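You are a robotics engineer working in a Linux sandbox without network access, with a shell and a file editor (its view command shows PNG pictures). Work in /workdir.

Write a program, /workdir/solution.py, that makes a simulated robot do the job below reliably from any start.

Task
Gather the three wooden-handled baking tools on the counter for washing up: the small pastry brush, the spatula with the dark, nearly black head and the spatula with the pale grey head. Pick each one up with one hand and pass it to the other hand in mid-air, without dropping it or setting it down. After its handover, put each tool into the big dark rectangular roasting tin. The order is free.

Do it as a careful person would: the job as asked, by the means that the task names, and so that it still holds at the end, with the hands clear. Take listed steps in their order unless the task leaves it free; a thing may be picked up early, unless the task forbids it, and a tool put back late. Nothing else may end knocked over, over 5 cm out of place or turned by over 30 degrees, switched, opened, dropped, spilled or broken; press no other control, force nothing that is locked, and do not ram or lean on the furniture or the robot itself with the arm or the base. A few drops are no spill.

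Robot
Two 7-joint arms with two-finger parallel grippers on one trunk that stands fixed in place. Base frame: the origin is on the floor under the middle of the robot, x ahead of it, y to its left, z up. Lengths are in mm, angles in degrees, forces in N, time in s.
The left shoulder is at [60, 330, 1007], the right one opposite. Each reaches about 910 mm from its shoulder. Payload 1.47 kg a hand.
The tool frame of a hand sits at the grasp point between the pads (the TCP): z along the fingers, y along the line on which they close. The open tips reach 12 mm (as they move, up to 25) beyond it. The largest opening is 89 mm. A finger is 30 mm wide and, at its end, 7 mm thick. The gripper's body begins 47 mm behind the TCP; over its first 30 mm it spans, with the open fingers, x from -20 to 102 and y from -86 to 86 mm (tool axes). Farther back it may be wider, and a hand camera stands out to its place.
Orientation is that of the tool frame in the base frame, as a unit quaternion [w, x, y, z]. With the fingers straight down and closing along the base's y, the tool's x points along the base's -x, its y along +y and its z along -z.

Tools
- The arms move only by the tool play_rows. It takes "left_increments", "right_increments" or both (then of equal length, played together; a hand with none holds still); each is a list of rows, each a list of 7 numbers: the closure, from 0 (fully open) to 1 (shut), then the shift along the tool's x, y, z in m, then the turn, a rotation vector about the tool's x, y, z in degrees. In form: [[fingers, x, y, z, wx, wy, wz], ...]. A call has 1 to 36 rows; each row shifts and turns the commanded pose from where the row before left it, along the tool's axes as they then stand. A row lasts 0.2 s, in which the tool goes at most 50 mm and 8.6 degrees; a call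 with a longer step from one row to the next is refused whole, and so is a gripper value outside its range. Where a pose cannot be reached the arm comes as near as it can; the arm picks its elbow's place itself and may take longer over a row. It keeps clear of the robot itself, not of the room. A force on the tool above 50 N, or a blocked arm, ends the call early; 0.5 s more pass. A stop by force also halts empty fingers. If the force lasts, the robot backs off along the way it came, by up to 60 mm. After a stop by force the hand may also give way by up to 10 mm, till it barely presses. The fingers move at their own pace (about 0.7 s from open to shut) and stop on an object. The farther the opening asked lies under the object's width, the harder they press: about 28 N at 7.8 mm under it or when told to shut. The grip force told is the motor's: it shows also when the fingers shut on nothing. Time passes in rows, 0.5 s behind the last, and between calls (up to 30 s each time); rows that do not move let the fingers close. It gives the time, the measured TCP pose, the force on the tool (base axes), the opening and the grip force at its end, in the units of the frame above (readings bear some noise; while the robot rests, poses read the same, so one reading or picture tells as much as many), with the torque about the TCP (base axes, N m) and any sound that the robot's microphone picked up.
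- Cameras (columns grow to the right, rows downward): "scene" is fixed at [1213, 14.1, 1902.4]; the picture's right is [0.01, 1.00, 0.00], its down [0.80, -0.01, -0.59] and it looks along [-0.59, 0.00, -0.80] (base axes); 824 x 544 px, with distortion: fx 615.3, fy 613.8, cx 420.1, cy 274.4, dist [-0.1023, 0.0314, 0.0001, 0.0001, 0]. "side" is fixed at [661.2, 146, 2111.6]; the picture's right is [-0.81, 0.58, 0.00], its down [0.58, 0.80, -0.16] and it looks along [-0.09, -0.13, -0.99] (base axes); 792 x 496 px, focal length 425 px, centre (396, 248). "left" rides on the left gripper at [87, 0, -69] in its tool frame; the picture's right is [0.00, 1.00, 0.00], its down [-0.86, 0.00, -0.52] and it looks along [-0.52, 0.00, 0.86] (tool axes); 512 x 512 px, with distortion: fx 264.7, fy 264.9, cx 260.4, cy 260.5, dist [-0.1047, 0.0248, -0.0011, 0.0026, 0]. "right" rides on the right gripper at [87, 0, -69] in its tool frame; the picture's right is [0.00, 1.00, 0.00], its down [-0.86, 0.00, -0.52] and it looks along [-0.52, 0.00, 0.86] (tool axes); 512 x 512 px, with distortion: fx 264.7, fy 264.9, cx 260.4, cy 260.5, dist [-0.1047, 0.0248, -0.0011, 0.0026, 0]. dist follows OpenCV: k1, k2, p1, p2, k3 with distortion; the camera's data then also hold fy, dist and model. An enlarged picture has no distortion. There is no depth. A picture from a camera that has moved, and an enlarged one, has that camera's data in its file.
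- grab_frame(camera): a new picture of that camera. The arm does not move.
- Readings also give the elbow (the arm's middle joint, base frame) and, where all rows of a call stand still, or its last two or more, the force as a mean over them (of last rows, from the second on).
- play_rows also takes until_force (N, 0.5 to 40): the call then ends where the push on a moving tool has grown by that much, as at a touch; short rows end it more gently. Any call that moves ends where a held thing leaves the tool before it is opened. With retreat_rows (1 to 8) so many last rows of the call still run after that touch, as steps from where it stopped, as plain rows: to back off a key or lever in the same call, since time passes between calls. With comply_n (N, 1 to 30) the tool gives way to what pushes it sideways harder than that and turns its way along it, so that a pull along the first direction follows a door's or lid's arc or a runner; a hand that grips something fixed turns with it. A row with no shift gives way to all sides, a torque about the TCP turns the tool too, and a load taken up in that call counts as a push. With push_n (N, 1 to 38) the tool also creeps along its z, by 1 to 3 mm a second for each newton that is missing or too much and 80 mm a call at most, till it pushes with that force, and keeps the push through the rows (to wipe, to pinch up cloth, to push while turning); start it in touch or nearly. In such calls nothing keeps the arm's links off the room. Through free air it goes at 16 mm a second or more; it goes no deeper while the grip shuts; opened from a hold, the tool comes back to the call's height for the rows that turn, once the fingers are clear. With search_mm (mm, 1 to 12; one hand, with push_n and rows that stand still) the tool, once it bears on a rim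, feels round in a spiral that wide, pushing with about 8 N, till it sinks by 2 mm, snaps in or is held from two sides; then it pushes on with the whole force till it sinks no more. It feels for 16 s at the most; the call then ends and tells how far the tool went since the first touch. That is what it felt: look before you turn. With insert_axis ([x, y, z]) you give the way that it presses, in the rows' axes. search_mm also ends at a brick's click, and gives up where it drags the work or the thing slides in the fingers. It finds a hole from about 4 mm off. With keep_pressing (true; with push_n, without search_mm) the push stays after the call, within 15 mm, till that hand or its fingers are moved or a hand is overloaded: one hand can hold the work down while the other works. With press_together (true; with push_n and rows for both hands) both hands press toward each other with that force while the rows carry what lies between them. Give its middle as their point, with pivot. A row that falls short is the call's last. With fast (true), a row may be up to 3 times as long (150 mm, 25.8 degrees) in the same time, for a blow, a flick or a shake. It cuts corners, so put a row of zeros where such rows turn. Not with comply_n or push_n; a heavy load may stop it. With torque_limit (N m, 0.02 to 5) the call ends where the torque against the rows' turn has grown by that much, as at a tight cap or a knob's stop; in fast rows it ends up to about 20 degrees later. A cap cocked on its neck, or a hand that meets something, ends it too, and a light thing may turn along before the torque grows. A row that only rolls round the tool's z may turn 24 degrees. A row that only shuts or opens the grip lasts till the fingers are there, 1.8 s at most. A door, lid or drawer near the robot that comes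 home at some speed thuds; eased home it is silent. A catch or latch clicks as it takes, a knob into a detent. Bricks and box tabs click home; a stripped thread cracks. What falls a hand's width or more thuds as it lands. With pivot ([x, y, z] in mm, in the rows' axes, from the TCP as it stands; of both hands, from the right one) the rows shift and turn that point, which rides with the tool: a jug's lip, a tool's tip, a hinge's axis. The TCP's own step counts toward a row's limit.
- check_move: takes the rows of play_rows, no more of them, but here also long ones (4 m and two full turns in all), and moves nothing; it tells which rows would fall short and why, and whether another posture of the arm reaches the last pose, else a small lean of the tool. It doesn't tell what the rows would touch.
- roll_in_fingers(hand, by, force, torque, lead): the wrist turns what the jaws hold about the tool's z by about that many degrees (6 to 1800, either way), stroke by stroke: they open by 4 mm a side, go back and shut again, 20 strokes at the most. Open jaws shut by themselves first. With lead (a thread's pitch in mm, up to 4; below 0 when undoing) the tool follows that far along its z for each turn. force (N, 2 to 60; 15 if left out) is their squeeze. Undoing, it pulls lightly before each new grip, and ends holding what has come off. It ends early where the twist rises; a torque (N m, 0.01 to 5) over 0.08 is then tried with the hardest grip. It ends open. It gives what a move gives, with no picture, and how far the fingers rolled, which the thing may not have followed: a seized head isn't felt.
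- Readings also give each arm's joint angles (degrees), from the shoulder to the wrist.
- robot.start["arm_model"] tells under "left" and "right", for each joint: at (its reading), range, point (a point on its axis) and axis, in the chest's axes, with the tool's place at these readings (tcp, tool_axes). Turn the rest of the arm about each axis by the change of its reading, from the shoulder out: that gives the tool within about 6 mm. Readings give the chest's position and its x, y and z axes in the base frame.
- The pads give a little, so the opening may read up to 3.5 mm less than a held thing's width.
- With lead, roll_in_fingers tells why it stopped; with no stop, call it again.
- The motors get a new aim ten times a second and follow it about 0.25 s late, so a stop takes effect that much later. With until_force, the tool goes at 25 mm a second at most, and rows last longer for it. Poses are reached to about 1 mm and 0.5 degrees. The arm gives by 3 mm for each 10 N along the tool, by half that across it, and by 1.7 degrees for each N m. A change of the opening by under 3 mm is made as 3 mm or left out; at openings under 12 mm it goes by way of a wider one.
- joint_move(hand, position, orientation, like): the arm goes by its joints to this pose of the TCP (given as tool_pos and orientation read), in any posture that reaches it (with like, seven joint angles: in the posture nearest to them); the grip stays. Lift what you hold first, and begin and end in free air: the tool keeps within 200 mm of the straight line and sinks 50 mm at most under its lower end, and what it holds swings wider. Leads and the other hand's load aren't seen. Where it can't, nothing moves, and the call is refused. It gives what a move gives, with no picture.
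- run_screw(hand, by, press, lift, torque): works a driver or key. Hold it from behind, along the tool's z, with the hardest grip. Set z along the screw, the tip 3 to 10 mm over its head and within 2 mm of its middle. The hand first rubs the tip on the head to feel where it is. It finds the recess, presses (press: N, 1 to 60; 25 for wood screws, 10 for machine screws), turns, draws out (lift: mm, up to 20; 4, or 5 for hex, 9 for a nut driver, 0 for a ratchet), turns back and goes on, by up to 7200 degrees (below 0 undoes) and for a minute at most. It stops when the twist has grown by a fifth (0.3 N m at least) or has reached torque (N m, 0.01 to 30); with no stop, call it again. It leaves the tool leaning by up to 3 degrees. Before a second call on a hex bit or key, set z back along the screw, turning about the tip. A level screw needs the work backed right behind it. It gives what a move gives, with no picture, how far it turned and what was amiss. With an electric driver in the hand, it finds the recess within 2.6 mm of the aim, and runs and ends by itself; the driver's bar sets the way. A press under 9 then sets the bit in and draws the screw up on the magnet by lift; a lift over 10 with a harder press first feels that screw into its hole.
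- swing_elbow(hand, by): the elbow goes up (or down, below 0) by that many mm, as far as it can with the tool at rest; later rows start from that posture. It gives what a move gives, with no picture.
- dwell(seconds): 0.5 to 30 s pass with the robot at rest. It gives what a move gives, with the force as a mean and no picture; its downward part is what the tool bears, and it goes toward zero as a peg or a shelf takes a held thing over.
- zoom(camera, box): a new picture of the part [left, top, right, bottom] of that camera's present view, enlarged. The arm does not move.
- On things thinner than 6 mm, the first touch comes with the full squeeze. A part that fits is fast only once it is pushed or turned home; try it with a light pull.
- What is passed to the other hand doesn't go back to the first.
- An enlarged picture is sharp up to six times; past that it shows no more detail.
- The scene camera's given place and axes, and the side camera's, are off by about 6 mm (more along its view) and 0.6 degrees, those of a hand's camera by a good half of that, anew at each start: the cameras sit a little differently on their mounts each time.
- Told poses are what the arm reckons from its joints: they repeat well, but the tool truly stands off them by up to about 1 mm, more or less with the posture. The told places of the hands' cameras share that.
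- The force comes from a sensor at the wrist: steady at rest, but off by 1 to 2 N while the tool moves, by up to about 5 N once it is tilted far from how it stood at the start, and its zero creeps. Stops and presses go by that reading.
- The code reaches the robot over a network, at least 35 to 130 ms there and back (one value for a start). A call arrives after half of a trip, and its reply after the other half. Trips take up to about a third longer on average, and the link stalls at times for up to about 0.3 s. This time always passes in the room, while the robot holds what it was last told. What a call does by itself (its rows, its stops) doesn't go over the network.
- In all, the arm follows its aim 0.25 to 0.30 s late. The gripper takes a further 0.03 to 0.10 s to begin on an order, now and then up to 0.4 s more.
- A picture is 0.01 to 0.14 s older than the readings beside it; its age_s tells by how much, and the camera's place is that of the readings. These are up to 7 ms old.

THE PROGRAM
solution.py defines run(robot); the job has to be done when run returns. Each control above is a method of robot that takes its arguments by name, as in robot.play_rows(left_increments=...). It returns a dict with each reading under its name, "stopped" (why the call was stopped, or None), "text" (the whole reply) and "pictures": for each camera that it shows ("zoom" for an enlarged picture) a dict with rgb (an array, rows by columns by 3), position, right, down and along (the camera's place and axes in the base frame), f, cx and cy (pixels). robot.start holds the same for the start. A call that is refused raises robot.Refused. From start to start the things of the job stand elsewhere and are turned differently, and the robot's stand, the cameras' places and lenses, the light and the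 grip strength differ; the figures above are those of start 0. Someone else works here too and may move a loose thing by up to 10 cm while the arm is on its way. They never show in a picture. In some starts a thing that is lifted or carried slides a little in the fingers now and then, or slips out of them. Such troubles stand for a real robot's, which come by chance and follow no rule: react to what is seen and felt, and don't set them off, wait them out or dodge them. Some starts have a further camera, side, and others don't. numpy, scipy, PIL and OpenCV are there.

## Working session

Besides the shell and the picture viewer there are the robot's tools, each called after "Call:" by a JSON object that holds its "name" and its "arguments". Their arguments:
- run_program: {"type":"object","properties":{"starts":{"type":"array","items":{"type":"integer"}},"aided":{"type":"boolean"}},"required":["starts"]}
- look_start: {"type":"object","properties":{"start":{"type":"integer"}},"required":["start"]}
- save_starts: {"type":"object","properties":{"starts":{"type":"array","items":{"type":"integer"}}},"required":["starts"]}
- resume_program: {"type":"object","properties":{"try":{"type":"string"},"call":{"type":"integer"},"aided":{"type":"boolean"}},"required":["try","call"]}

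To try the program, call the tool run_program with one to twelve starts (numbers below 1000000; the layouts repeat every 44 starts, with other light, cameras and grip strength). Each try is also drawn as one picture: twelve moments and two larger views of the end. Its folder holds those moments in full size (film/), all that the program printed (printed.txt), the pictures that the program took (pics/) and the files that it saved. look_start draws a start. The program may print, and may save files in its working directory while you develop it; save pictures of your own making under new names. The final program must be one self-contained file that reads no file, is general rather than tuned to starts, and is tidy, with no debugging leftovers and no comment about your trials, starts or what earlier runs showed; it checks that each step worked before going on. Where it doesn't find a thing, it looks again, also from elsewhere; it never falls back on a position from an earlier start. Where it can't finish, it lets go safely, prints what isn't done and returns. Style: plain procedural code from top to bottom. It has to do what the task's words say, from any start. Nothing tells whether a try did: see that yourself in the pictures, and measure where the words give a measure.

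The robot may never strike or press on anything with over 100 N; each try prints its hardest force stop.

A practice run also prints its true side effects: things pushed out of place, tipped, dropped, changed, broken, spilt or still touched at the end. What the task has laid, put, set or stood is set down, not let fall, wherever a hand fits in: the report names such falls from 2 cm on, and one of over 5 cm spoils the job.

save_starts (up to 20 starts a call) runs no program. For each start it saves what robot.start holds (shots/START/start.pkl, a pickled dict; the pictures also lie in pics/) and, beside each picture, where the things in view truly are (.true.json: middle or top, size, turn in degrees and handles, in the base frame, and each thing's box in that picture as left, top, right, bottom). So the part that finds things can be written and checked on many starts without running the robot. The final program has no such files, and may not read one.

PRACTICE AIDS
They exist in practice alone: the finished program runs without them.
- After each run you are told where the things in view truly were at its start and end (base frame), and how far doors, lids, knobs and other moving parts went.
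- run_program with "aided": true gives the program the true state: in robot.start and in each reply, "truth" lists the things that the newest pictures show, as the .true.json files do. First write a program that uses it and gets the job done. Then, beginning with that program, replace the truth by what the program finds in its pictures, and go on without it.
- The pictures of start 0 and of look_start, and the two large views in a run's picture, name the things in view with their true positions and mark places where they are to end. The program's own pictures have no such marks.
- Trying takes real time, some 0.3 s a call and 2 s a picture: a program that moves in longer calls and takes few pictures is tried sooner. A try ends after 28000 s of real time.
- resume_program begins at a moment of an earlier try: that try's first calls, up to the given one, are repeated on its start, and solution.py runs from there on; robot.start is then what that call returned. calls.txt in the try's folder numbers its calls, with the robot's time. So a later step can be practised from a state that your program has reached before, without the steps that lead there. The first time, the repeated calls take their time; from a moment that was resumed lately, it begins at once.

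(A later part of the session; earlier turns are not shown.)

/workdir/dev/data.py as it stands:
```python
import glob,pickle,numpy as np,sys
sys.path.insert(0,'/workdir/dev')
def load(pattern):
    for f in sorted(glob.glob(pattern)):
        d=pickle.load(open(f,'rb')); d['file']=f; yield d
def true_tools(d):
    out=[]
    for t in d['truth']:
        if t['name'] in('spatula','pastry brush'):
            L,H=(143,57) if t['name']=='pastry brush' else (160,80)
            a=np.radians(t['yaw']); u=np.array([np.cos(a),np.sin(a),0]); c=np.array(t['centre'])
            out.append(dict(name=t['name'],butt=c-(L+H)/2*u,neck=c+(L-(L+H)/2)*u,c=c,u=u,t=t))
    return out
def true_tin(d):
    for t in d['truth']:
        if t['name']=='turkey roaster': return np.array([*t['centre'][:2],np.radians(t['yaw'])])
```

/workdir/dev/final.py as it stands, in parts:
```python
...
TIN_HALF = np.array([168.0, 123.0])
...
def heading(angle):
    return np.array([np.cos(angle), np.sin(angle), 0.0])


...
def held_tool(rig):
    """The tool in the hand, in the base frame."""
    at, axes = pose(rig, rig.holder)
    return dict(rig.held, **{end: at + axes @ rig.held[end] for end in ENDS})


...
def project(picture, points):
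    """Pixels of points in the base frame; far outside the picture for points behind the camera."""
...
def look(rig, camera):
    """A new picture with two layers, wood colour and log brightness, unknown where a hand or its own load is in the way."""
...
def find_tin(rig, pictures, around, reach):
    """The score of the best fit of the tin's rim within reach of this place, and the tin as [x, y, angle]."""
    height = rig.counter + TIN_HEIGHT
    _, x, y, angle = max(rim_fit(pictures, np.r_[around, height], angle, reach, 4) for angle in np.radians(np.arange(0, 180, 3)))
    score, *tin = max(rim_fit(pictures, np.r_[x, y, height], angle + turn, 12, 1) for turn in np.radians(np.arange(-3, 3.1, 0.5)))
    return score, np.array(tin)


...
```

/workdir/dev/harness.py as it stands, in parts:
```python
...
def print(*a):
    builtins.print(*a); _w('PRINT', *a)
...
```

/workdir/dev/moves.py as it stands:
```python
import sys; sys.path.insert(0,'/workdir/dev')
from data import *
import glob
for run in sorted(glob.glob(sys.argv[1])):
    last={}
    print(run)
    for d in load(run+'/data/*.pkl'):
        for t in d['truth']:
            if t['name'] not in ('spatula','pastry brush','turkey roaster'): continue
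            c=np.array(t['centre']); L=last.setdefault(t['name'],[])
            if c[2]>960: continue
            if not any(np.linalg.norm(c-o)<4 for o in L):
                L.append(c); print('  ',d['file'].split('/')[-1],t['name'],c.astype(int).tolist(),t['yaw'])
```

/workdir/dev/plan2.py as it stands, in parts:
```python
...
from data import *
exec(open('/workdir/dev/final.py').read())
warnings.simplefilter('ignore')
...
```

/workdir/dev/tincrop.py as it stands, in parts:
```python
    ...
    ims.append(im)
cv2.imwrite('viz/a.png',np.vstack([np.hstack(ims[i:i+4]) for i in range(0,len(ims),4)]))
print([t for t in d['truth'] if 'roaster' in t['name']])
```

Call:
{"name": "run_program", "arguments": {"starts": [46,47,48,49,50,51,52,53,54,55], "aided": true}}

```text
start 46: the program ran to its end; ended at 274 s after 157 calls; force stops 0; side effects: none; picture: runs/011_start46/film.png
truly, at the start (base frame, mm): pastry brush middle [611.0, 192.0, 923.0], turned 5.0 degrees; turkey roaster middle [600.0, -297.0, 955.0], turned 2.0 degrees; spatula middle [422.0, 156.0, 922.0], turned -76.0 degrees; spatula middle [443.0, 367.0, 922.0], turned 7.0 degrees
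truly, at the end (base frame, mm): pastry brush middle [597.0, -338.0, 927.0], turned 0.0 degrees; turkey roaster middle [600.0, -297.0, 955.0], turned 2.0 degrees; spatula middle [600.0, -255.0, 926.0], turned 3.0 degrees; spatula middle [627.0, -295.0, 927.0], turned 3.0 degrees; paper towel roll middle [635.0, -548.0, 1077.0], turned 180.0 degrees; sugar jar middle [479.0, 680.0, 962.0], turned 180.0 degrees; paper towel stand middle [635.0, -548.0, 1072.0], turned 180.0 degrees
truly, parts that move: tortilla press lid turns from 0 (shut) to 100 (open) degrees: 100 at the start, 100 to 100 on the way, 100 at the end; salad spinner crank turns from 0 (shut) to 360 (open) degrees: -0 at the start, -0 to -0 on the way, -0 at the end; salad spinner lid turns from 0 (shut) to 100 (open) degrees: -0 at the start, -0 to -0 on the way, -0 at the end; spinner basket turns from 0 (shut) to 360 (open) degrees: -0 at the start, -0 to -0 on the way, -0 at the end
The pastry brush was passed to the right hand and lies in the tin.
The dark spatula was passed to the right hand and lies in the tin.
The pale spatula was passed to the right hand and lies in the tin.

start 47: the program ran to its end; ended at 325 s after 188 calls; force stops 0; side effects: none; picture: runs/011_start47/film.png
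truly, at the start (base frame, mm): pastry brush middle [752.0, -121.0, 923.0], turned -6.0 degrees; turkey roaster middle [700.0, -302.0, 955.0], turned 180.0 degrees; spatula middle [511.0, 122.0, 922.0], turned -97.0 degrees; spatula middle [882.0, 188.0, 922.0], turned -21.0 degrees
truly, at the end (base frame, mm): pastry brush middle [689.0, -339.0, 927.0], turned -1.0 degrees; turkey roaster middle [700.0, -302.0, 955.0], turned 180.0 degrees; spatula middle [700.0, -259.0, 926.0], turned 0.0 degrees; spatula middle [572.0, -4.0, 922.0], turned 2.0 degrees; sugar jar middle [579.0, 630.0, 962.0], turned 180.0 degrees
truly, parts that move: tortilla press lid turns from 0 (shut) to 100 (open) degrees: 100 at the start, 100 to 100 on the way, 100 at the end; salad spinner crank turns from 0 (shut) to 360 (open) degrees: -0 at the start, -0 to -0 on the way, -0 at the end; nut cracker lever turns from -60 (shut) to 0 (open) degrees: -60 at the start, -60 to -60 on the way, -60 at the end; salad spinner lid turns from 0 (shut) to 100 (open) degrees: -0 at the start, -0 to -0 on the way, -0 at the end; spinner basket turns from 0 (shut) to 360 (open) degrees: -0 at the start, -0 to -0 on the way, -0 at the end
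The pastry brush was passed to the right hand and lies in the tin.
The dark spatula was passed to the right hand and lies in the tin.
Setback: the tin doesn't show where it was thought to be.
Setback: the tin doesn't show where it was thought to be.
Setback: the tin doesn't show where it was thought to be.
Setback: the tin doesn't show where it was thought to be.
Setback: the tin doesn't show where it was thought to be.
Setback: the tin doesn't show where it was thought to be.
Not done: the pale spatula isn't in the tin.

start 48: the program ran to its end; ended at 266 s after 151 calls; force stops 0; side effects: none; picture: runs/011_start48/film.png
truly, at the start (base frame, mm): pastry brush middle [800.0, 116.0, 923.0], turned 94.0 degrees; turkey roaster middle [530.0, -148.0, 955.0], turned 135.0 degrees; spatula middle [509.0, 367.0, 922.0], turned 146.0 degrees; spatula middle [734.0, 439.0, 922.0], turned 104.0 degrees; paper towel roll middle [685.0, -548.0, 1077.0], turned 180.0 degrees; paper towel stand middle [685.0, -548.0, 1072.0], turned 180.0 degrees
truly, at the end (base frame, mm): pastry brush middle [510.0, -183.0, 927.0], turned 137.0 degrees; turkey roaster middle [530.0, -148.0, 955.0], turned 135.0 degrees; spatula middle [557.0, -119.0, 926.0], turned 135.0 degrees; spatula middle [513.0, -131.0, 927.0], turned 135.0 degrees; paper towel roll middle [685.0, -548.0, 1077.0], turned 180.0 degrees
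truly, parts that move: salad spinner crank turns from 0 (shut) to 360 (open) degrees: -0 at the start, -0 to -0 on the way, -0 at the end; salad spinner lid turns from 0 (shut) to 100 (open) degrees: -0 at the start, -0 to -0 on the way, -0 at the end; spinner basket turns from 0 (shut) to 360 (open) degrees: -0 at the start, -0 to -0 on the way, -0 at the end; tortilla press lid turns from 0 (shut) to 100 (open) degrees: 100 at the start, 100 to 100 on the way, 100 at the end; nut cracker lever turns from -60 (shut) to 0 (open) degrees: -60 at the start, -60 to -60 on the way, -60 at the end
The pastry brush was passed to the right hand and lies in the tin.
The dark spatula was passed to the right hand and lies in the tin.
The pale spatula was passed to the right hand and lies in the tin.

start 49: the program ran to its end; ended at 279 s after 155 calls; force stops 0; side effects: none; picture: runs/011_start49/film.png
truly, at the start (base frame, mm): pastry brush middle [720.0, -111.0, 923.0], turned -126.0 degrees; turkey roaster middle [547.0, -383.0, 955.0], turned -10.0 degrees; spatula middle [467.0, 70.0, 922.0], turned -93.0 degrees; spatula middle [701.0, 129.0, 922.0], turned -40.0 degrees
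truly, at the end (base frame, mm): pastry brush middle [538.0, -417.0, 927.0], turned 170.0 degrees; turkey roaster middle [547.0, -383.0, 955.0], turned -10.0 degrees; spatula middle [556.0, -336.0, 926.0], turned -14.0 degrees; spatula middle [538.0, -367.0, 928.0], turned -12.0 degrees; sugar jar middle [478.0, 580.0, 962.0], turned 180.0 degrees; paper towel roll middle [635.0, -648.0, 1077.0], turned -180.0 degrees
truly, parts that move: salad spinner crank turns from 0 (shut) to 360 (open) degrees: -0 at the start, -0 to -0 on the way, -0 at the end; salad spinner lid turns from 0 (shut) to 100 (open) degrees: -0 at the start, -0 to -0 on the way, -0 at the end; tortilla press lid turns from 0 (shut) to 100 (open) degrees: 100 at the start, 100 to 100 on the way, 100 at the end; spinner basket turns from 0 (shut) to 360 (open) degrees: -0 at the start, -0 to -0 on the way, -0 at the end; nut cracker lever turns from -60 (shut) to 0 (open) degrees: -60 at the start, -60 to -60 on the way, -60 at the end
The pastry brush was passed to the right hand and lies in the tin.
The dark spatula was passed to the right hand and lies in the tin.
The pale spatula was passed to the right hand and lies in the tin.

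start 50: the program ran to its end; ended at 289 s after 162 calls; force stops 0; side effects: none; picture: runs/011_start50/film.png
truly, at the start (base frame, mm): pastry brush middle [754.0, -170.0, 923.0], turned -13.0 degrees; turkey roaster middle [700.0, -389.0, 955.0], turned -180.0 degrees; spatula middle [537.0, 30.0, 922.0], turned -69.0 degrees; spatula middle [763.0, 139.0, 922.0], turned -17.0 degrees
truly, at the end (base frame, mm): pastry brush middle [698.0, -346.0, 927.0], turned 0.0 degrees; turkey roaster middle [700.0, -389.0, 955.0], turned 180.0 degrees; spatula middle [701.0, -424.0, 926.0], turned 0.0 degrees; spatula middle [691.0, -379.0, 932.0], turned 0.0 degrees; sugar jar middle [578.0, 580.0, 962.0], turned 180.0 degrees
truly, parts that move: tortilla press lid turns from 0 (shut) to 100 (open) degrees: 100 at the start, 100 to 100 on the way, 100 at the end; spinner basket turns from 0 (shut) to 360 (open) degrees: -0 at the start, -0 to -0 on the way, -0 at the end; salad spinner crank turns from 0 (shut) to 360 (open) degrees: -0 at the start, -0 to -0 on the way, -0 at the end; salad spinner lid turns from 0 (shut) to 100 (open) degrees: -0 at the start, -0 to -0 on the way, -0 at the end
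The pastry brush was passed to the right hand and lies in the tin.
The dark spatula was passed to the right hand and lies in the tin.
The pale spatula was passed to the right hand and lies in the tin.

start 51: the program ran to its end; ended at 801 s after 444 calls; force stops 0; side effects: none; picture: runs/011_start51/film.png
truly, at the start (base frame, mm): pastry brush middle [711.0, -39.0, 923.0], turned 116.0 degrees; turkey roaster middle [564.0, -375.0, 955.0], turned 178.0 degrees; spatula middle [451.0, 71.0, 922.0], turned 71.0 degrees; spatula middle [525.0, 373.0, 922.0], turned 111.0 degrees
truly, at the end (base frame, mm): pastry brush middle [567.0, -333.0, 927.0], turned 177.0 degrees; turkey roaster middle [564.0, -375.0, 955.0], turned 178.0 degrees; spatula middle [562.0, -412.0, 926.0], turned 177.0 degrees; spatula middle [575.0, -400.0, 932.0], turned 178.0 degrees; sugar jar middle [479.0, 580.0, 962.0], turned 180.0 degrees; paper towel roll middle [635.0, -648.0, 1077.0], turned 180.0 degrees
truly, parts that move: tortilla press lid turns from 0 (shut) to 100 (open) degrees: 100 at the start, 100 to 100 on the way, 100 at the end; salad spinner crank turns from 0 (shut) to 360 (open) degrees: -0 at the start, -0 to -0 on the way, -0 at the end; salad spinner lid turns from 0 (shut) to 100 (open) degrees: -0 at the start, -0 to -0 on the way, -0 at the end; spinner basket turns from 0 (shut) to 360 (open) degrees: -0 at the start, -0 to -0 on the way, -0 at the end
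The pastry brush was passed to the right hand and lies in the tin.
The dark spatula was passed to the right hand and lies in the tin.
Setback: the dark spatula doesn't show in the tin.
Setback: the right hand can't get at the dark spatula.
Setback: the right hand can't get at the dark spatula.
Setback: the right hand can't get at the dark spatula.
Setback: the right hand can't get at the dark spatula.
Setback: the right hand can't get at the dark spatula.
Not done: the dark spatula isn't in the tin.

start 52: the program ran to its end; ended at 253 s after 146 calls; force stops 0; side effects: none; picture: runs/011_start52/film.png
truly, at the start (base frame, mm): pastry brush middle [562.0, -81.0, 923.0], turned 179.0 degrees; turkey roaster middle [510.0, -306.0, 955.0], turned -177.0 degrees; spatula middle [666.0, 131.0, 922.0], turned -62.0 degrees; spatula middle [746.0, 380.0, 922.0], turned 174.0 degrees
truly, at the end (base frame, mm): pastry brush middle [524.0, -345.0, 927.0], turned -177.0 degrees; turkey roaster middle [510.0, -306.0, 955.0], turned -177.0 degrees; spatula middle [509.0, -262.0, 926.0], turned 2.0 degrees; spatula middle [486.0, -306.0, 926.0], turned -178.0 degrees; paper towel roll middle [685.0, -548.0, 1077.0], turned 180.0 degrees
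truly, parts that move: tortilla press lid turns from 0 (shut) to 100 (open) degrees: 100 at the start, 100 to 100 on the way, 100 at the end; salad spinner crank turns from 0 (shut) to 360 (open) degrees: -0 at the start, -0 to -0 on the way, -0 at the end; salad spinner lid turns from 0 (shut) to 100 (open) degrees: -0 at the start, -0 to -0 on the way, -0 at the end; spinner basket turns from 0 (shut) to 360 (open) degrees: -0 at the start, -0 to -0 on the way, -0 at the end; nut cracker lever turns from -60 (shut) to 0 (open) degrees: -60 at the start, -60 to -60 on the way, -60 at the end
The pastry brush was passed to the right hand and lies in the tin.
The dark spatula was passed to the right hand and lies in the tin.
The pale spatula was passed to the right hand and lies in the tin.

start 53: the program ran to its end; ended at 270 s after 149 calls; force stops 0; side effects: none; picture: runs/011_start53/film.png
truly, at the start (base frame, mm): pastry brush middle [783.0, 64.0, 923.0], turned 125.0 degrees; turkey roaster middle [750.0, -260.0, 955.0], turned -180.0 degrees; spatula middle [491.0, 95.0, 922.0], turned 76.0 degrees; spatula middle [800.0, 435.0, 922.0], turned 172.0 degrees
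truly, at the end (base frame, mm): pastry brush middle [714.0, -299.0, 927.0], turned -180.0 degrees; turkey roaster middle [750.0, -260.0, 955.0], turned -180.0 degrees; spatula middle [731.0, -226.0, 926.0], turned -180.0 degrees; spatula middle [727.0, -256.0, 928.0], turned 179.0 degrees; sugar jar middle [578.0, 630.0, 962.0], turned 180.0 degrees
truly, parts that move: tortilla press lid turns from 0 (shut) to 100 (open) degrees: 100 at the start, 100 to 100 on the way, 100 at the end; spinner basket turns from 0 (shut) to 360 (open) degrees: -0 at the start, -0 to -0 on the way, -0 at the end; salad spinner crank turns from 0 (shut) to 360 (open) degrees: -0 at the start, -0 to -0 on the way, -0 at the end; salad spinner lid turns from 0 (shut) to 100 (open) degrees: -0 at the start, -0 to -0 on the way, -0 at the end; nut cracker lever turns from -60 (shut) to 0 (open) degrees: -60 at the start, -60 to -60 on the way, -60 at the end
The pastry brush was passed to the right hand and lies in the tin.
The dark spatula was passed to the right hand and lies in the tin.
The pale spatula was passed to the right hand and lies in the tin.

start 54: the program ran to its end; ended at 255 s after 152 calls; force stops 0; side effects: none; picture: runs/011_start54/film.png
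truly, at the start (base frame, mm): pastry brush middle [795.0, 153.0, 923.0], turned 160.0 degrees; turkey roaster middle [619.0, -237.0, 955.0], turned -98.0 degrees; spatula middle [652.0, 160.0, 922.0], turned -90.0 degrees; spatula middle [516.0, 201.0, 922.0], turned 126.0 degrees
truly, at the end (base frame, mm): pastry brush middle [578.0, -226.0, 927.0], turned -99.0 degrees; turkey roaster middle [619.0, -237.0, 955.0], turned -98.0 degrees; spatula middle [657.0, -237.0, 926.0], turned 82.0 degrees; spatula middle [615.0, -259.0, 926.0], turned -96.0 degrees; paper towel roll middle [685.0, -548.0, 1077.0], turned 180.0 degrees
truly, parts that move: salad spinner crank turns from 0 (shut) to 360 (open) degrees: -0 at the start, -0 to -0 on the way, -0 at the end; salad spinner lid turns from 0 (shut) to 100 (open) degrees: -0 at the start, -0 to -0 on the way, -0 at the end; spinner basket turns from 0 (shut) to 360 (open) degrees: -0 at the start, -0 to -0 on the way, -0 at the end; tortilla press lid turns from 0 (shut) to 100 (open) degrees: 100 at the start, 100 to 100 on the way, 100 at the end
The handle wasn't seen in the hand; going by how it was gripped.
The pastry brush was passed to the right hand and lies in the tin.
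The dark spatula was passed to the right hand and lies in the tin.
The pale spatula was passed to the right hand and lies in the tin.

start 55: the program ran to its end; ended at 261 s after 150 calls; force stops 0; side effects: none; picture: runs/011_start55/film.png
truly, at the start (base frame, mm): pastry brush middle [743.0, -43.0, 923.0], turned 168.0 degrees; turkey roaster middle [584.0, -364.0, 955.0], turned 173.0 degrees; spatula middle [455.0, 95.0, 922.0], turned 84.0 degrees; spatula middle [695.0, 102.0, 922.0], turned -3.0 degrees
truly, at the end (base frame, mm): pastry brush middle [554.0, -396.0, 927.0], turned 172.0 degrees; turkey roaster middle [584.0, -364.0, 955.0], turned 173.0 degrees; spatula middle [562.0, -319.0, 926.0], turned 173.0 degrees; spatula middle [610.0, -362.0, 926.0], turned -7.0 degrees; paper towel roll middle [685.0, -598.0, 1077.0], turned 180.0 degrees; sugar jar middle [529.0, 630.0, 962.0], turned 180.0 degrees
truly, parts that move: salad spinner crank turns from 0 (shut) to 360 (open) degrees: -0 at the start, -0 to -0 on the way, -0 at the end; salad spinner lid turns from 0 (shut) to 100 (open) degrees: -0 at the start, -0 to -0 on the way, -0 at the end; spinner basket turns from 0 (shut) to 360 (open) degrees: -0 at the start, -0 to -0 on the way, -0 at the end; tortilla press lid turns from 0 (shut) to 100 (open) degrees: 100 at the start, 100 to 100 on the way, 100 at the end
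The pastry brush was passed to the right hand and lies in the tin.
The dark spatula was passed to the right hand and lies in the tin.
The pale spatula was passed to the right hand and lies in the tin.
```

```bash
cd /workdir; for s in 46 47 48 49 50 51 52 53 54 55; do echo "== $s"; grep -E "= (find_tin|tin_score)|PIC.*(lookovertin|hoverovertin)" runs/011_start$s/log.txt | awk '{ if ($2=="PIC") printf "\n%s %s: ", $3, substr($5,1,5); else if ($2=="find_tin") printf "F%s%s%s%s ", $3,$4,$5,$6; else printf "%s ", $3}' | head -14 | tr '\n' ';' ; echo; done
```

```text
== 46
F0.49[598.9,-297.0,2.0] ;7 looko: F1.19[599.0,-295.0,2.0] 1.19 ;14 looko: F0.72[595.1,-294.2,2.0] 0.72 0.72 ;15 hover: 0.22 ;16 looko: F1.17[598.2,-295.0,1.5] 1.17 ;20 looko: F0.71[595.3,-295.1,2.0] 0.71 0.71 ;21 hover: 0.24 ;22 looko: F1.15[598.4,-295.0,1.5] 1.15 ;26 looko: F0.70[594.5,-295.2,2.0] 0.71 0.71 ;27 hover: 0.08 ;28 looko: F1.09[598.5,-295.0,2.0] 1.09 
== 47
F0.43[698.9,-301.0,0.5] ;7 looko: F1.19[699.0,-300.0,-0.5] 1.19 ;11 looko: F0.65[691.0,-300.0,0.0] 0.57 0.57 ;12 hover: 0.06 ;13 looko: F0.67[691.0,-300.0,0.0] 0.64 0.64 ;14 looko: F1.18[698.0,-300.0,0.0] 1.18 ;18 looko: F0.69[696.0,-299.0,-0.5] 0.69 0.69 ;19 hover: 0.19 ;20 looko: F1.20[699.0,-299.0,0.0] 1.20 ;24 looko: F0.15[606.0,-352.0,89.0] 0.17 ;25 looko: F0.17[566.1,-355.2,96.5] 0.17 ;26 looko: F0.17[565.3,-356.3,97.0] 0.17 ;27 looko: F0.17[565.3,-356.3,97.0] 0.17 ;28 looko: F0.17[566.1,-355.2,96.5] 0.18 ;
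== 48
F0.55[529.1,-146.4,135.0] ;7 looko: F1.29[531.9,-146.3,135.5] 1.29 ;11 looko: F1.02[530.5,-146.4,135.5] 1.02 1.02 ;12 hover: 0.25 ;13 looko: F1.28[531.2,-147.1,135.5] 1.28 ;17 looko: F0.83[530.5,-146.4,135.5] 0.83 0.83 ;18 hover: 0.20 ;19 looko: F1.15[531.2,-147.1,135.5] 1.15 ;23 looko: F0.83[530.5,-146.4,135.5] 0.83 0.83 ;24 hover: 0.15 ;25 looko: F1.18[531.2,-147.1,135.5] 1.18 
== 49
F0.39[548.1,-381.7,170.0] ;7 looko: F1.20[546.5,-379.4,169.5] 1.20 ;11 looko: F0.87[546.4,-380.4,170.0] 0.86 0.86 ;12 hover: 0.07 ;13 looko: F0.87[546.2,-381.4,170.5] 0.85 0.85 ;14 looko: F1.19[546.5,-379.4,169.5] 1.19 ;18 looko: F0.71[546.4,-380.5,170.0] 0.71 0.71 ;19 hover: 0.24 ;20 looko: F1.16[546.5,-379.4,170.0] 1.16 ;24 looko: F0.72[545.4,-380.3,170.0] 0.72 0.72 ;25 hover: 0.21 ;26 looko: F1.15[546.5,-379.4,170.0] 1.15 
== 50
F0.38[700.0,-390.0,0.0] ;7 looko: F1.19[700.0,-386.0,-0.5] 1.19 ;11 looko: F0.54[696.0,-386.0,0.0] 0.54 0.54 ;12 hover: 0.20 ;13 looko: F1.19[700.0,-386.0,-0.5] 1.19 ;17 looko: F0.68[695.1,-386.0,-0.5] 0.68 0.68 ;18 hover: 0.07 ;19 looko: F0.67[696.4,-386.2,0.0] 0.68 0.68 ;20 looko: F1.09[700.0,-387.0,0.0] 1.09 ;27 looko: F0.68[697.1,-386.0,-0.5] 0.67 0.67 ;28 hover: 0.10 ;29 looko: F1.06[700.1,-387.0,-0.5] 1.06 
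== 51
F0.42[566.2,-376.1,178.0] ;7 looko: F1.16[565.4,-373.1,177.5] 1.16 ;11 looko: F0.87[561.6,-374.1,-2.0] 0.87 0.87 ;12 hover: 0.39 ;13 looko: F1.12[564.4,-372.1,178.0] 1.12 ;17 looko: F0.74[560.6,-373.1,-2.0] 0.74 0.74 ;18 hover: 0.33 ;19 looko: F1.11[564.4,-373.1,178.0] 1.11 ;23 looko: F0.72[561.8,-373.1,-2.0] 0.72 0.72 ;24 hover: 0.31 ;25 looko: F1.09[565.4,-373.1,177.5] 1.09 F0.33[565.1,-376.1,178.0] ;32 looko: F1.09[564.3,-373.1,177.5] 1.09 F0.36[563.1,-377.0,178.0] ;47 looko: F1.11[565.3,-373.1,177.5] 1.11 F0.33[565.2,-375.1,178.0] ;54 looko: F1.07[564.2,-373.0,177.5] 1.07 F0.36[563.1,-377.0,178.0] ;
== 52
F0.42[509.8,-305.8,2.5] ;7 looko: F1.11[509.9,-304.8,2.5] 1.11 ;11 looko: F0.83[506.8,-303.9,2.5] 0.83 0.83 ;12 hover: 0.43 ;13 looko: F1.09[509.9,-303.8,2.5] 1.09 ;17 looko: F0.49[552.7,-355.6,93.0] 0.70 0.70 ;18 hover: 0.14 ;19 looko: F1.10[509.9,-303.7,2.5] 1.10 ;23 looko: F0.47[551.7,-354.6,93.5] 0.68 0.68 ;24 hover: 0.20 ;25 looko: F1.07[510.0,-304.7,3.0] 1.07 
== 53
F0.29[747.0,-258.0,-0.5] ;7 looko: F1.21[749.1,-258.0,-0.5] 1.21 ;11 looko: F0.89[746.1,-257.0,0.0] 0.89 0.89 ;12 hover: 0.24 ;13 looko: F1.21[750.1,-257.0,0.0] 1.21 ;17 looko: F0.73[745.5,-257.4,0.0] 0.73 0.73 ;18 hover: 0.49 ;19 looko: F1.15[749.1,-257.9,-0.5] 1.15 ;23 looko: F0.71[746.2,-257.0,-0.5] 0.71 0.71 ;24 hover: 0.49 ;25 looko: F1.12[749.1,-257.9,0.0] 1.12 
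== 54
F0.49[618.6,-236.1,82.5] ;7 looko: F0.99[617.8,-234.9,82.5] 0.99 ;12 looko: F1.03[618.8,-235.1,82.5] 1.03 1.03 ;13 hover: 0.54 ;14 looko: F0.98[618.8,-235.1,82.5] 0.98 ;18 looko: F0.92[619.8,-235.2,82.5] 0.92 0.92 ;19 hover: 0.27 ;20 looko: F0.96[617.9,-234.9,82.5] 0.96 ;24 looko: F0.92[618.9,-235.1,82.5] 0.92 0.92 ;25 hover: 0.25 ;26 looko: F0.94[619.0,-235.1,82.5] 0.94 
== 55
F0.43[583.6,-364.1,173.0] ;7 looko: F1.17[584.3,-360.1,173.0] 1.17 ;12 looko: F0.70[585.2,-361.2,173.5] 0.69 0.69 ;13 hover: 0.13 ;14 looko: F1.16[583.5,-360.0,173.0] 1.16 ;19 looko: F0.70[584.5,-361.1,173.5] 0.69 0.69 ;20 hover: 0.19 ;21 looko: F1.13[583.6,-361.0,173.0] 1.13 ;25 looko: F0.68[583.7,-361.0,173.5] 0.66 0.66 ;26 hover: 0.14 ;27 looko: F1.09[583.8,-361.0,173.0] 1.09 
```

```bash
cd /workdir && python3 dev/moves.py 'runs/011_start*' | grep -v "001_right" | grep -v lookovertin; grep -h -E "measure_held|still_in" runs/011_start*/log.txt | grep "= " | awk '{print $2,$3}' | sort | uniq -c; ls runs/011_start47/data | tail -12; ls runs/011_start51/data | sed -n 18,36p
```

```text
runs/011_start46
   009_left_stillinplace.pkl pastry brush [617, 111, 923] 1.0
runs/011_start47
   030_right_survey.pkl spatula [572, -4, 922] 2.0
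runs/011_start48
runs/011_start49
runs/011_start50
   022_left_stillinplace.pkl spatula [702, 156, 922] -17.0
runs/011_start51
runs/011_start52
runs/011_start53
runs/011_start54
runs/011_start55
      4 measure_held False
     29 measure_held True
      2 still_in_place False
     30 still_in_place True
025_right_lookovertin.pkl
026_right_lookovertin.pkl
027_right_lookovertin.pkl
028_right_lookovertin.pkl
029_right_lookovertin.pkl
030_right_survey.pkl
031_right_survey.pkl
032_right_survey.pkl
033_left_survey.pkl
034_left_survey.pkl
035_left_survey.pkl
036_right_lookovertin.pkl
018_right_hoverovertin.pkl
019_right_lookovertin.pkl
020_left_lookfor.pkl
021_left_stillinplace.pkl
022_right_measureheld.pkl
023_right_lookovertin.pkl
024_right_hoverovertin.pkl
025_right_lookovertin.pkl
026_right_survey.pkl
027_right_survey.pkl
028_right_survey.pkl
029_left_survey.pkl
030_left_survey.pkl
031_left_survey.pkl
032_right_lookovertin.pkl
033_right_survey.pkl
034_right_survey.pkl
035_right_survey.pkl
036_right_survey.pkl
```

```bash
cd /workdir && cat > dev/vt.py <<'EOF'
import sys; sys.path.insert(0,'/workdir/dev')
from data import *
import time
exec(open('/workdir/dev/final.py').read())
warnings.simplefilter('ignore')
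_start=pickle.load(open('/workdir/shots/0/start.pkl','rb'))
def relook(d):
    st=d.get('state') or dict(holder=None,held=None,counter=915.,mounts={},tin=None,tools=[])
    rig=SimpleNamespace(now=d['now'],robot=SimpleNamespace(start=_start,grab_frame=lambda camera:{'pictures':{camera:d['pic']}}),**st)
    return rig,look(rig,d['camera'])
def mont(ims,cols,name='viz/a.png'):
    ims=list(ims)
    while len(ims)%cols: ims.append(ims[0]*0)
    cv2.imwrite(name,np.vstack([np.hstack(ims[i:i+cols]) for i in range(0,len(ims),cols)]))
def draw(p,tools=(),size=400,label='',tin=None,z=995):
    im=p['rgb'][:,:,::-1].copy(); bad=~np.isfinite(p['layers'][...,0]); im[bad]=im[bad]*0.7+np.array([70,0,0])
    for t in tools:
        a,b=project(p,np.array([t['butt'],t['neck']])).round().astype(int)
        cv2.line(im,tuple(a.tolist()),tuple(b.tolist()),(0,255,0) if t['kind']=='brush' else (255,255,0),1); cv2.circle(im,tuple(b.tolist()),5,(0,0,255),1)
    if tin is not None:
        c=np.array([[1,1],[1,-1],[-1,-1],[-1,1],[1,1]])*TIN_HALF; P=np.vstack([np.linspace(a,b,20) for a,b in zip(c,c[1:])])
        P=np.r_[tin[:2],z]+P[:,:1]*heading(tin[2])+P[:,1:]*heading(tin[2]+np.pi/2)
        for q in project(p,P).round().astype(int): cv2.circle(im,tuple(q.tolist()),1,(0,0,255),-1)
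    s=size/max(im.shape[:2]); im=cv2.resize(im,None,fx=s,fy=s,interpolation=cv2.INTER_AREA)
    c=np.zeros((size,size,3),np.uint8); c[:im.shape[0],:im.shape[1]]=im
    cv2.putText(c,label,(4,14),0,0.45,(0,255,255),1)
    return c
def short(d): return d['file'].split('/')[-3][-7:]+' '+d['file'].split('/')[-1][:-4]
EOF
cat > dev/show.py <<'EOF'
from vt import *
cols,size=int(sys.argv[1]),int(sys.argv[2]); ims=[]
for pat in sys.argv[3:]:
    for d in load(pat):
        rig,p=relook(d); ims.append(draw(p,[held_tool(rig)] if rig.holder else [],size,short(d),rig.tin))
mont(ims,cols)
EOF
python3 dev/show.py 3 480 'runs/011_start47/data/018*' 'runs/011_start47/data/024*' 'runs/011_start47/data/023*' 'runs/011_start51/data/019*' 'runs/011_start51/data/024*' 'runs/011_start51/data/025*'; grep -n -E "= identify|Setback" runs/011_start51/log.txt | cut -c1-260 | head -14
```

```text
21:   = identify 4 bars; brush [724, -59, 921] 116 sc 4.4 cov 1.00 pale 1.0 | spatula [439, 32, 921] 71 sc 4.8 cov 1.00 pale -0.2 | spatula [539, 339, 921] 111 sc 4.8 cov 1.00 pale 1.0
25:   = identify 1 bars; brush [721, -61, 921] 116 sc 4.4 cov 1.00 pale 1.0 | None | None
77:   = identify 1 bars; brush [593, -333, 927] 177 sc 4.4 cov 1.00 pale 1.0
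82:   = identify 1 bars; None | spatula [439, 35, 923] 71 sc 4.8 cov 1.00 pale -0.8 | None
131:   = identify 2 bars; brush [593, -334, 926] 177 sc 4.4 cov 1.00 pale 1.0 | spatula [605, -414, 926] 178 sc 4.8 cov 1.00 pale -1.0
136:   = identify 1 bars; None | None | spatula [539, 337, 922] 111 sc 4.8 cov 1.00 pale 1.0
186:   = identify 2 bars; brush [594, -334, 926] 177 sc 4.4 cov 1.00 pale 0.9 | None | spatula [611, -407, 926] 178 sc 3.8 cov 0.85 pale 1.0
187:PRINT Setback: the dark spatula doesn't show in the tin.
209:   = identify 3 bars; brush [592, -334, 922] 177 sc 4.4 cov 1.00 pale 0.9 | None | spatula [615, -408, 922] 178 sc 4.3 cov 0.93 pale 1.0
244:   = identify 4 bars; brush [593, -335, 922] 177 sc 4.4 cov 1.00 pale 0.8 | spatula [151, 723, 922] 152 sc 2.7 cov 0.99 pale 0.3 | spatula [620, -408, 922] 178 sc 4.5 cov 0.96 pale 1.0
245:PRINT Setback: the right hand can't get at the dark spatula.
267:   = identify 3 bars; brush [593, -335, 922] 177 sc 4.4 cov 1.00 pale 0.9 | None | spatula [618, -408, 922] 178 sc 4.6 cov 0.98 pale 1.0
302:   = identify 4 bars; brush [593, -335, 922] 177 sc 4.4 cov 1.00 pale 0.9 | spatula [150, 724, 922] 152 sc 2.7 cov 0.99 pale 0.3 | spatula [608, -414, 922] 177 sc 3.7 cov 0.85 pale -0.1
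303:PRINT Setback: the right hand can't get at the dark spatula.
```

View /workdir/viz/a.png

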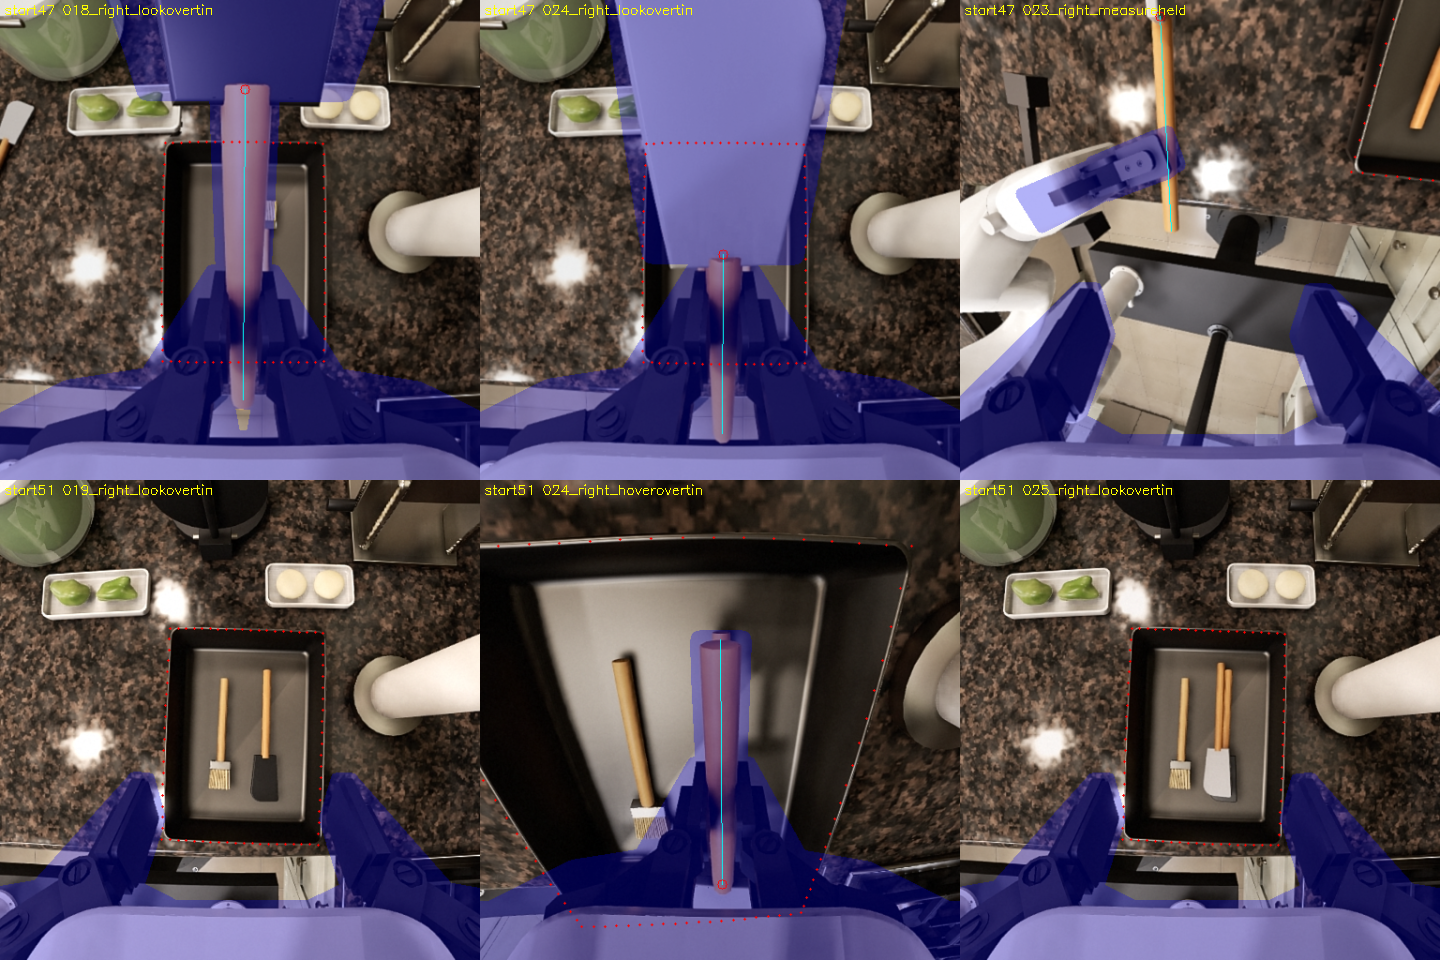

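```bash
cd /workdir && sed -n 160,187p runs/011_start51/log.txt | cut -c1-250; grep -n -B3 -A12 "PIC 28" runs/011_start50/log.txt | cut -c1-250
```

```text
131 221.5 l hand_over>back_off>slide [519, 108, 1115] F [0.2, -0.4, 1.4] w 50.0 13.1 q [9, 4, -13, 122, 89, 94, -36]   | r inhand [-44, 1, 10] think [-42, 0, 10] z [1088.0, 1141.0]
132 223.9 l hand_over>rest>travel [380, 390, 1265] F [0.1, -0.5, 0.8] w 50.0 13.1 q [-16, -43, 0, 114, 8, 80, -15]   | r inhand [-44, 1, 10] think [-42, 0, 10] z [1088.0, 1141.0]
133 225.1 l hand_over>rest>set_opening [380, 390, 1265] F [0.2, 0.0, 0.8] w 88.7 13.1 q [-16, -43, 0, 114, 8, 80, -15]   | r inhand [-44, 1, 9] think [-42, 0, 10] z [1088.0, 1141.0]
134 228.0 r lay_in_tin>travel [560, -80, 1126] F [-0.3, 0.6, -1.1] w 88.7 13.1 q [26, 20, 1, 66, 0, 95, 27]   | r inhand [-44, 1, 9] think [-42, 0, 10] z [1107.0, 1126.0]
135 229.7 r lay_in_tin>hover_over_tin>look_over_tin>travel [529, -373, 1265] F [-0.2, 0.7, -1.3] w 88.7 13.1 q [-6, -20, 0, 101, 4, 66, -7]   | r inhand [-43, 0, 9] think [-42, 0, 10] z [1162.0, 1306.0]
136 PIC 23 right lookovertin counter 915.3 tin [564.0, -373.0, 178.0]
   = find_tin 0.72 [561.8, -373.1, -2.0]
   = tin_score 0.72
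   = tin_score 0.72
137 232.3 r lay_in_tin>hover_over_tin>travel [534, -303, 1186] F [0.0, 0.7, -1.1] w 88.7 13.1 q [-2, 2, 8, 79, -5, 96, 7]   | r inhand [-44, 1, 9] think [-42, 0, 10] z [1158.0, 1191.0]
138 233.3 r lay_in_tin>hover_over_tin>travel [616, -405, 1100] F [0.3, 0.8, -1.5] w 88.7 13.1 q [-9, 15, 3, 77, -4, 85, -4]   | r inhand [-44, 1, 9] think [-42, 0, 10] z [1073.0, 1104.0]
139 234.6 r lay_in_tin>hover_over_tin>slide [616, -407, 1040] F [-0.2, 0.8, -1.4] w 88.7 13.1 q [-8, 14, 3, 88, -5, 75, -3]   | r inhand [-44, 0, 9] think [-42, 0, 10] z [1013.0, 1045.0]
140 PIC 24 right hoverovertin counter 915.3 tin [564.0, -373.0, 178.0]
   = tin_score 0.31
141 238.4 r lay_in_tin>feel_toward>slide [617, -407, 962] F [-0.1, 0.5, -1.5] w 88.7 13.1 q [-8, 15, 2, 99, -5, 62, -2]   | r inhand [-43, 0, 10] think [-42, 0, 10] z [934.0, 966.0]
142 240.1 r lay_in_tin>feel_toward>slide [617, -406, 958] F [-0.1, 0.7, 0.0] w 88.7 13.1 q [-8, 16, 2, 100, -5, 62, -2] stopped in row 5 (right hand): the force on the tool changed by as much as was asked; the   | r inhand [-43, 1, 9] think [-42, 0, 
143 241.4 r lay_in_tin>feel_toward>slide [617, -407, 958] F [-0.4, 0.2, 0.3] w 88.7 13.1 q [-8, 16, 2, 100, -5, 62, -2] stopped in row 4 (right hand): the force on the tool changed by as much as was asked; the   | r inhand [-43, 1, 9] think [-42, 0, 
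144 242.4 r lay_in_tin>set_opening [617, -406, 957] F [0.2, 0.8, -0.7] w 88.7 24.9 q [-8, 16, 2, 100, -5, 62, -2]   
145 243.8 r lay_in_tin>rise>slide [616, -406, 1047] F [0.2, 0.6, -0.8] w 88.7 24.9 q [-8, 14, 2, 87, -5, 76, -3]   
146 245.2 r lay_in_tin>rise>slide [616, -406, 1136] F [0.2, 0.5, -0.9] w 88.7 24.9 q [-8, 17, 2, 68, -5, 92, -4]   
147 246.6 r lay_in_tin>set_opening [616, -406, 1137] F [-0.2, 0.5, -0.7] w 88.7 88.7 q [-8, 17, 2, 68, -5, 92, -4]   
148 248.1 r lay_in_tin>look_over_tin>travel [529, -373, 1265] F [0.3, 0.9, -0.5] w 88.7 88.7 q [-8, -20, 1, 101, 5, 66, -8]   
149 PIC 25 right lookovertin counter 915.3 tin [564.0, -373.0, 178.0]
   = find_tin 1.09 [565.4, -373.1, 177.5]
   = tin_score 1.09
150 249.7 r lay_in_tin>rest>travel [380, -390, 1266] F [0.2, 0.6, -0.8] w 88.7 88.7 q [-15, -43, -1, 114, 8, 80, -15]   
   = identify 2 bars; brush [594, -334, 926] 177 sc 4.4 cov 1.00 pale 0.9 | None | spatula [611, -407, 926] 178 sc 3.8 cov 0.85 pale 1.0
PRINT Setback: the dark spatula doesn't show in the tin.
188-150 270.1 r lay_in_tin>hover_over_tin>travel [590, -319, 1186] F [-0.1, -0.5, 0.0] w 88.9 13.3 q [1, 24, 1, 48, 0, 111, 2]   | r inhand [47, -1, 9] think [44, 0, 11] z [1159.0, 1188.0]
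189-151 271.1 r lay_in_tin>hover_over_tin>travel [645, -379, 1099] F [-0.1, 0.1, -0.5] w 88.9 13.3 q [-4, 30, 0, 54, 0, 99, -5]   | r inhand [47, 0, 9] think [44, 0, 11] z [1072.0, 1102.0]
190-152 272.5 r lay_in_tin>hover_over_tin>slide [644, -379, 1038] F [-0.5, -0.1, -0.4] w 88.9 13.3 q [-4, 26, -1, 71, 0, 87, -5]   | r inhand [46, -1, 10] think [44, 0, 11] z [1011.0, 1041.0]
191:153 PIC 28 right hoverovertin counter 914.9 tin [700.0, -387.0, 0.0]
192-   = tin_score 0.10
193-154 276.3 r lay_in_tin>feel_toward>slide [644, -379, 960] F [-0.1, -0.3, -0.2] w 88.9 13.3 q [-4, 26, -1, 84, 0, 74, -5]   | r inhand [47, 0, 10] think [44, 0, 11] z [933.0, 963.0]
194-155 278.3 r lay_in_tin>feel_toward>slide [646, -379, 950] F [0.3, 0.2, 2.6] w 88.9 13.3 q [-4, 26, -1, 85, 0, 72, -5]   | r inhand [47, 0, 8] think [44, 0, 11] z [930.0, 950.0]
195-156 279.4 r lay_in_tin>set_opening [645, -379, 948] F [-0.5, -0.3, 0.3] w 88.9 24.8 q [-4, 26, 0, 84, 0, 73, -5]   
196-157 280.8 r lay_in_tin>rise>slide [645, -379, 1038] F [-0.5, -0.3, 0.0] w 88.9 24.8 q [-4, 26, -1, 70, 0, 87, -5]   
197-158 282.4 r lay_in_tin>rise>slide [630, -378, 1129] F [-0.4, -0.2, 0.3] w 88.9 24.8 q [-4, 29, -1, 50, 0, 104, -5]   
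198-159 283.6 r lay_in_tin>set_opening [630, -378, 1128] F [-0.4, -0.2, 0.4] w 88.9 88.9 q [-4, 29, -1, 50, 0, 104, -5]   
199-160 285.9 r lay_in_tin>look_over_tin>travel [665, -387, 1264] F [-0.6, -0.1, 0.3] w 88.9 88.9 q [-6, 7, 0, 73, 4, 68, -7]   
200-161 PIC 29 right lookovertin counter 914.9 tin [700.0, -387.0, 0.0]
201-   = find_tin 1.06 [700.1, -387.0, -0.5]
202-   = tin_score 1.06
203-162 288.9 r lay_in_tin>rest>travel [380, -390, 1265] F [-0.5, -0.5, 0.4] w 88.9 88.9 q [-15, -43, 0, 114, 8, 80, -15]   
```

```bash
cd /workdir && cat > dev/t7.py <<'EOF'
from vt import *
import json
ims=[]
for i in range(32):
    s=pickle.load(open(f'/workdir/shots/{i}/start.pkl','rb')); T=json.load(open(f'/workdir/shots/{i}/pics/000_scene.true.json'))['things']
    tt=true_tin(dict(truth=T)); out=[]
    for cam in ('scene','side'):
        if cam not in s['pictures']: continue
        rig,p=relook(dict(now=s,pic=s['pictures'][cam],camera=cam))
        sc,tin=find_tin(rig,[p],tt[:2],150)
        e=tin-tt; e[2]=np.degrees((e[2]+np.pi/2)%np.pi-np.pi/2)
        out.append(f'{cam} {sc:.2f} {np.round(e).astype(int).tolist()} at {np.round(p["position"]).astype(int).tolist()}')
        if cam=='scene' and i<12: ims.append(draw(p,[],480,str(i),tin)[:320])
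    print(i,' | '.join(out))
mont(ims,3)
EOF
python3 dev/t7.py; python3 -c "
import pickle;s=pickle.load(open('shots/0/start.pkl','rb'));print(s['arm_model']['right']['range'])"
```

```text
0 scene 1.06 [-12, -9, 0] at [1213, 14, 1902] | side 1.06 [-6, -10, 0] at [661, 146, 2112]
1 scene 0.77 [-5, 73, -2] at [888, 732, 1653] | side 0.94 [-2, 13, 0] at [617, 196, 2041]
2 scene 0.80 [35, 39, -2] at [1107, 304, 1708] | side 0.95 [-2, 4, 0] at [721, -246, 1972]
3 scene 0.64 [50, 27, 0] at [1402, 101, 1707] | side 1.20 [-9, 3, 0] at [523, -147, 2101]
4 scene 0.66 [37, -22, 0] at [1344, -280, 2138] | side 1.01 [14, 6, 0] at [747, 251, 2096]
5 scene 0.75 [24, 2, 0] at [1096, -136, 1891] | side 1.19 [-7, 0, -1] at [542, -297, 2076]
6 scene 0.83 [19, -9, 0] at [1151, -317, 1868] | side 1.05 [-5, 16, 0] at [612, 86, 2041]
7 scene 0.69 [72, 31, -1] at [1236, 4, 1775] | side 0.90 [-5, 26, 0] at [586, -57, 2108]
8 scene 0.93 [69, 10, 1] at [1342, -187, 1733] | side 0.86 [-1, -12, 0] at [693, 150, 2107]
9 scene 0.82 [7, 66, 0] at [973, 491, 1962] | side 0.78 [-23, 3, 0] at [419, -33, 2132]
10 scene 0.70 [70, 33, 0] at [1185, 381, 1620] | side 0.85 [11, 3, 0] at [874, -65, 1972]
11 scene 0.92 [29, 69, 2] at [870, 443, 1697] | side 0.81 [4, -4, 0] at [855, -124, 1951]
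12 scene 0.79 [21, 58, -1] at [994, 415, 1748] | side 1.01 [2, 19, 0] at [575, 95, 2047]
13 scene 0.79 [-39, -53, -90] at [1048, -424, 1804] | side 1.01 [4, 18, 0] at [559, 137, 2033]
14 scene 0.75 [44, 21, 0] at [1184, 218, 1853] | side 1.02 [4, 9, 0] at [427, 158, 2085]
15 scene 0.75 [15, 53, 0] at [1031, 457, 1841] | side 0.70 [52, 43, 88] at [699, -411, 2061]
16 scene 0.82 [35, 111, -3] at [1025, 809, 1621] | side 1.07 [-15, 6, 0] at [488, -82, 2146]
17 scene 0.98 [-1, 74, 0] at [799, 583, 1687] | side 0.91 [9, 7, 0] at [661, 68, 1994]
18 scene 0.96 [-9, 59, 1] at [880, 647, 1786] | side 1.19 [1, -7, 0] at [759, 54, 2051]
19 scene 0.67 [54, 43, -89] at [1005, -577, 1834] | side 1.04 [1, -2, 0] at [719, 1, 2098]
20 scene 0.97 [8, 59, 1] at [688, 655, 1930] | side 0.59 [11, 1, 0] at [929, -12, 2074]
21 scene 0.71 [-31, -71, -90] at [1045, 631, 1743] | side 0.95 [-10, 5, -1] at [670, 164, 2069]
22 scene 0.78 [19, -10, -2] at [951, 571, 1775] | side 1.05 [-3, 9, 0] at [599, -72, 2076]
23 scene 0.88 [-6, -28, 0] at [1201, 433, 1679] | side 0.80 [-11, 8, 0] at [772, -264, 2040]
24 scene 0.82 [18, 99, -2] at [671, 739, 1745] | side 1.02 [2, 1, 0] at [444, -60, 2110]
25 scene 0.76 [53, 75, -1] at [1137, 545, 1680] | side 0.76 [13, 1, -1] at [840, -134, 2085]
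26 scene 0.83 [46, -6, 0] at [1274, -213, 1696] | side 1.03 [-1, 6, 0] at [614, -380, 2025]
27 scene 0.80 [-10, 43, 85] at [926, -474, 1959] | side 1.01 [-3, -2, 1] at [460, -111, 2140]
28 scene 0.84 [-3, -16, 0] at [635, -635, 1784] | side 1.01 [8, -8, 0] at [702, -14, 1965]
29 scene 0.72 [56, 29, 1] at [1186, 432, 1727] | side 0.72 [-9, -6, 0] at [712, -267, 2052]
30 scene 0.83 [42, 39, -90] at [941, 718, 1583] | side 0.96 [-2, -5, 0] at [717, -130, 2077]
31 scene 0.96 [0, 72, 0] at [748, 602, 1744] | side 0.86 [-3, 20, -1] at [776, -156, 2042]
[[-175.0, 175.0], [-116.0, 118.0], [-175.0, 175.0], [-3.0, 181.0], [-175.0, 175.0], [-95.0, 178.0], [-175.0, 175.0]]
```

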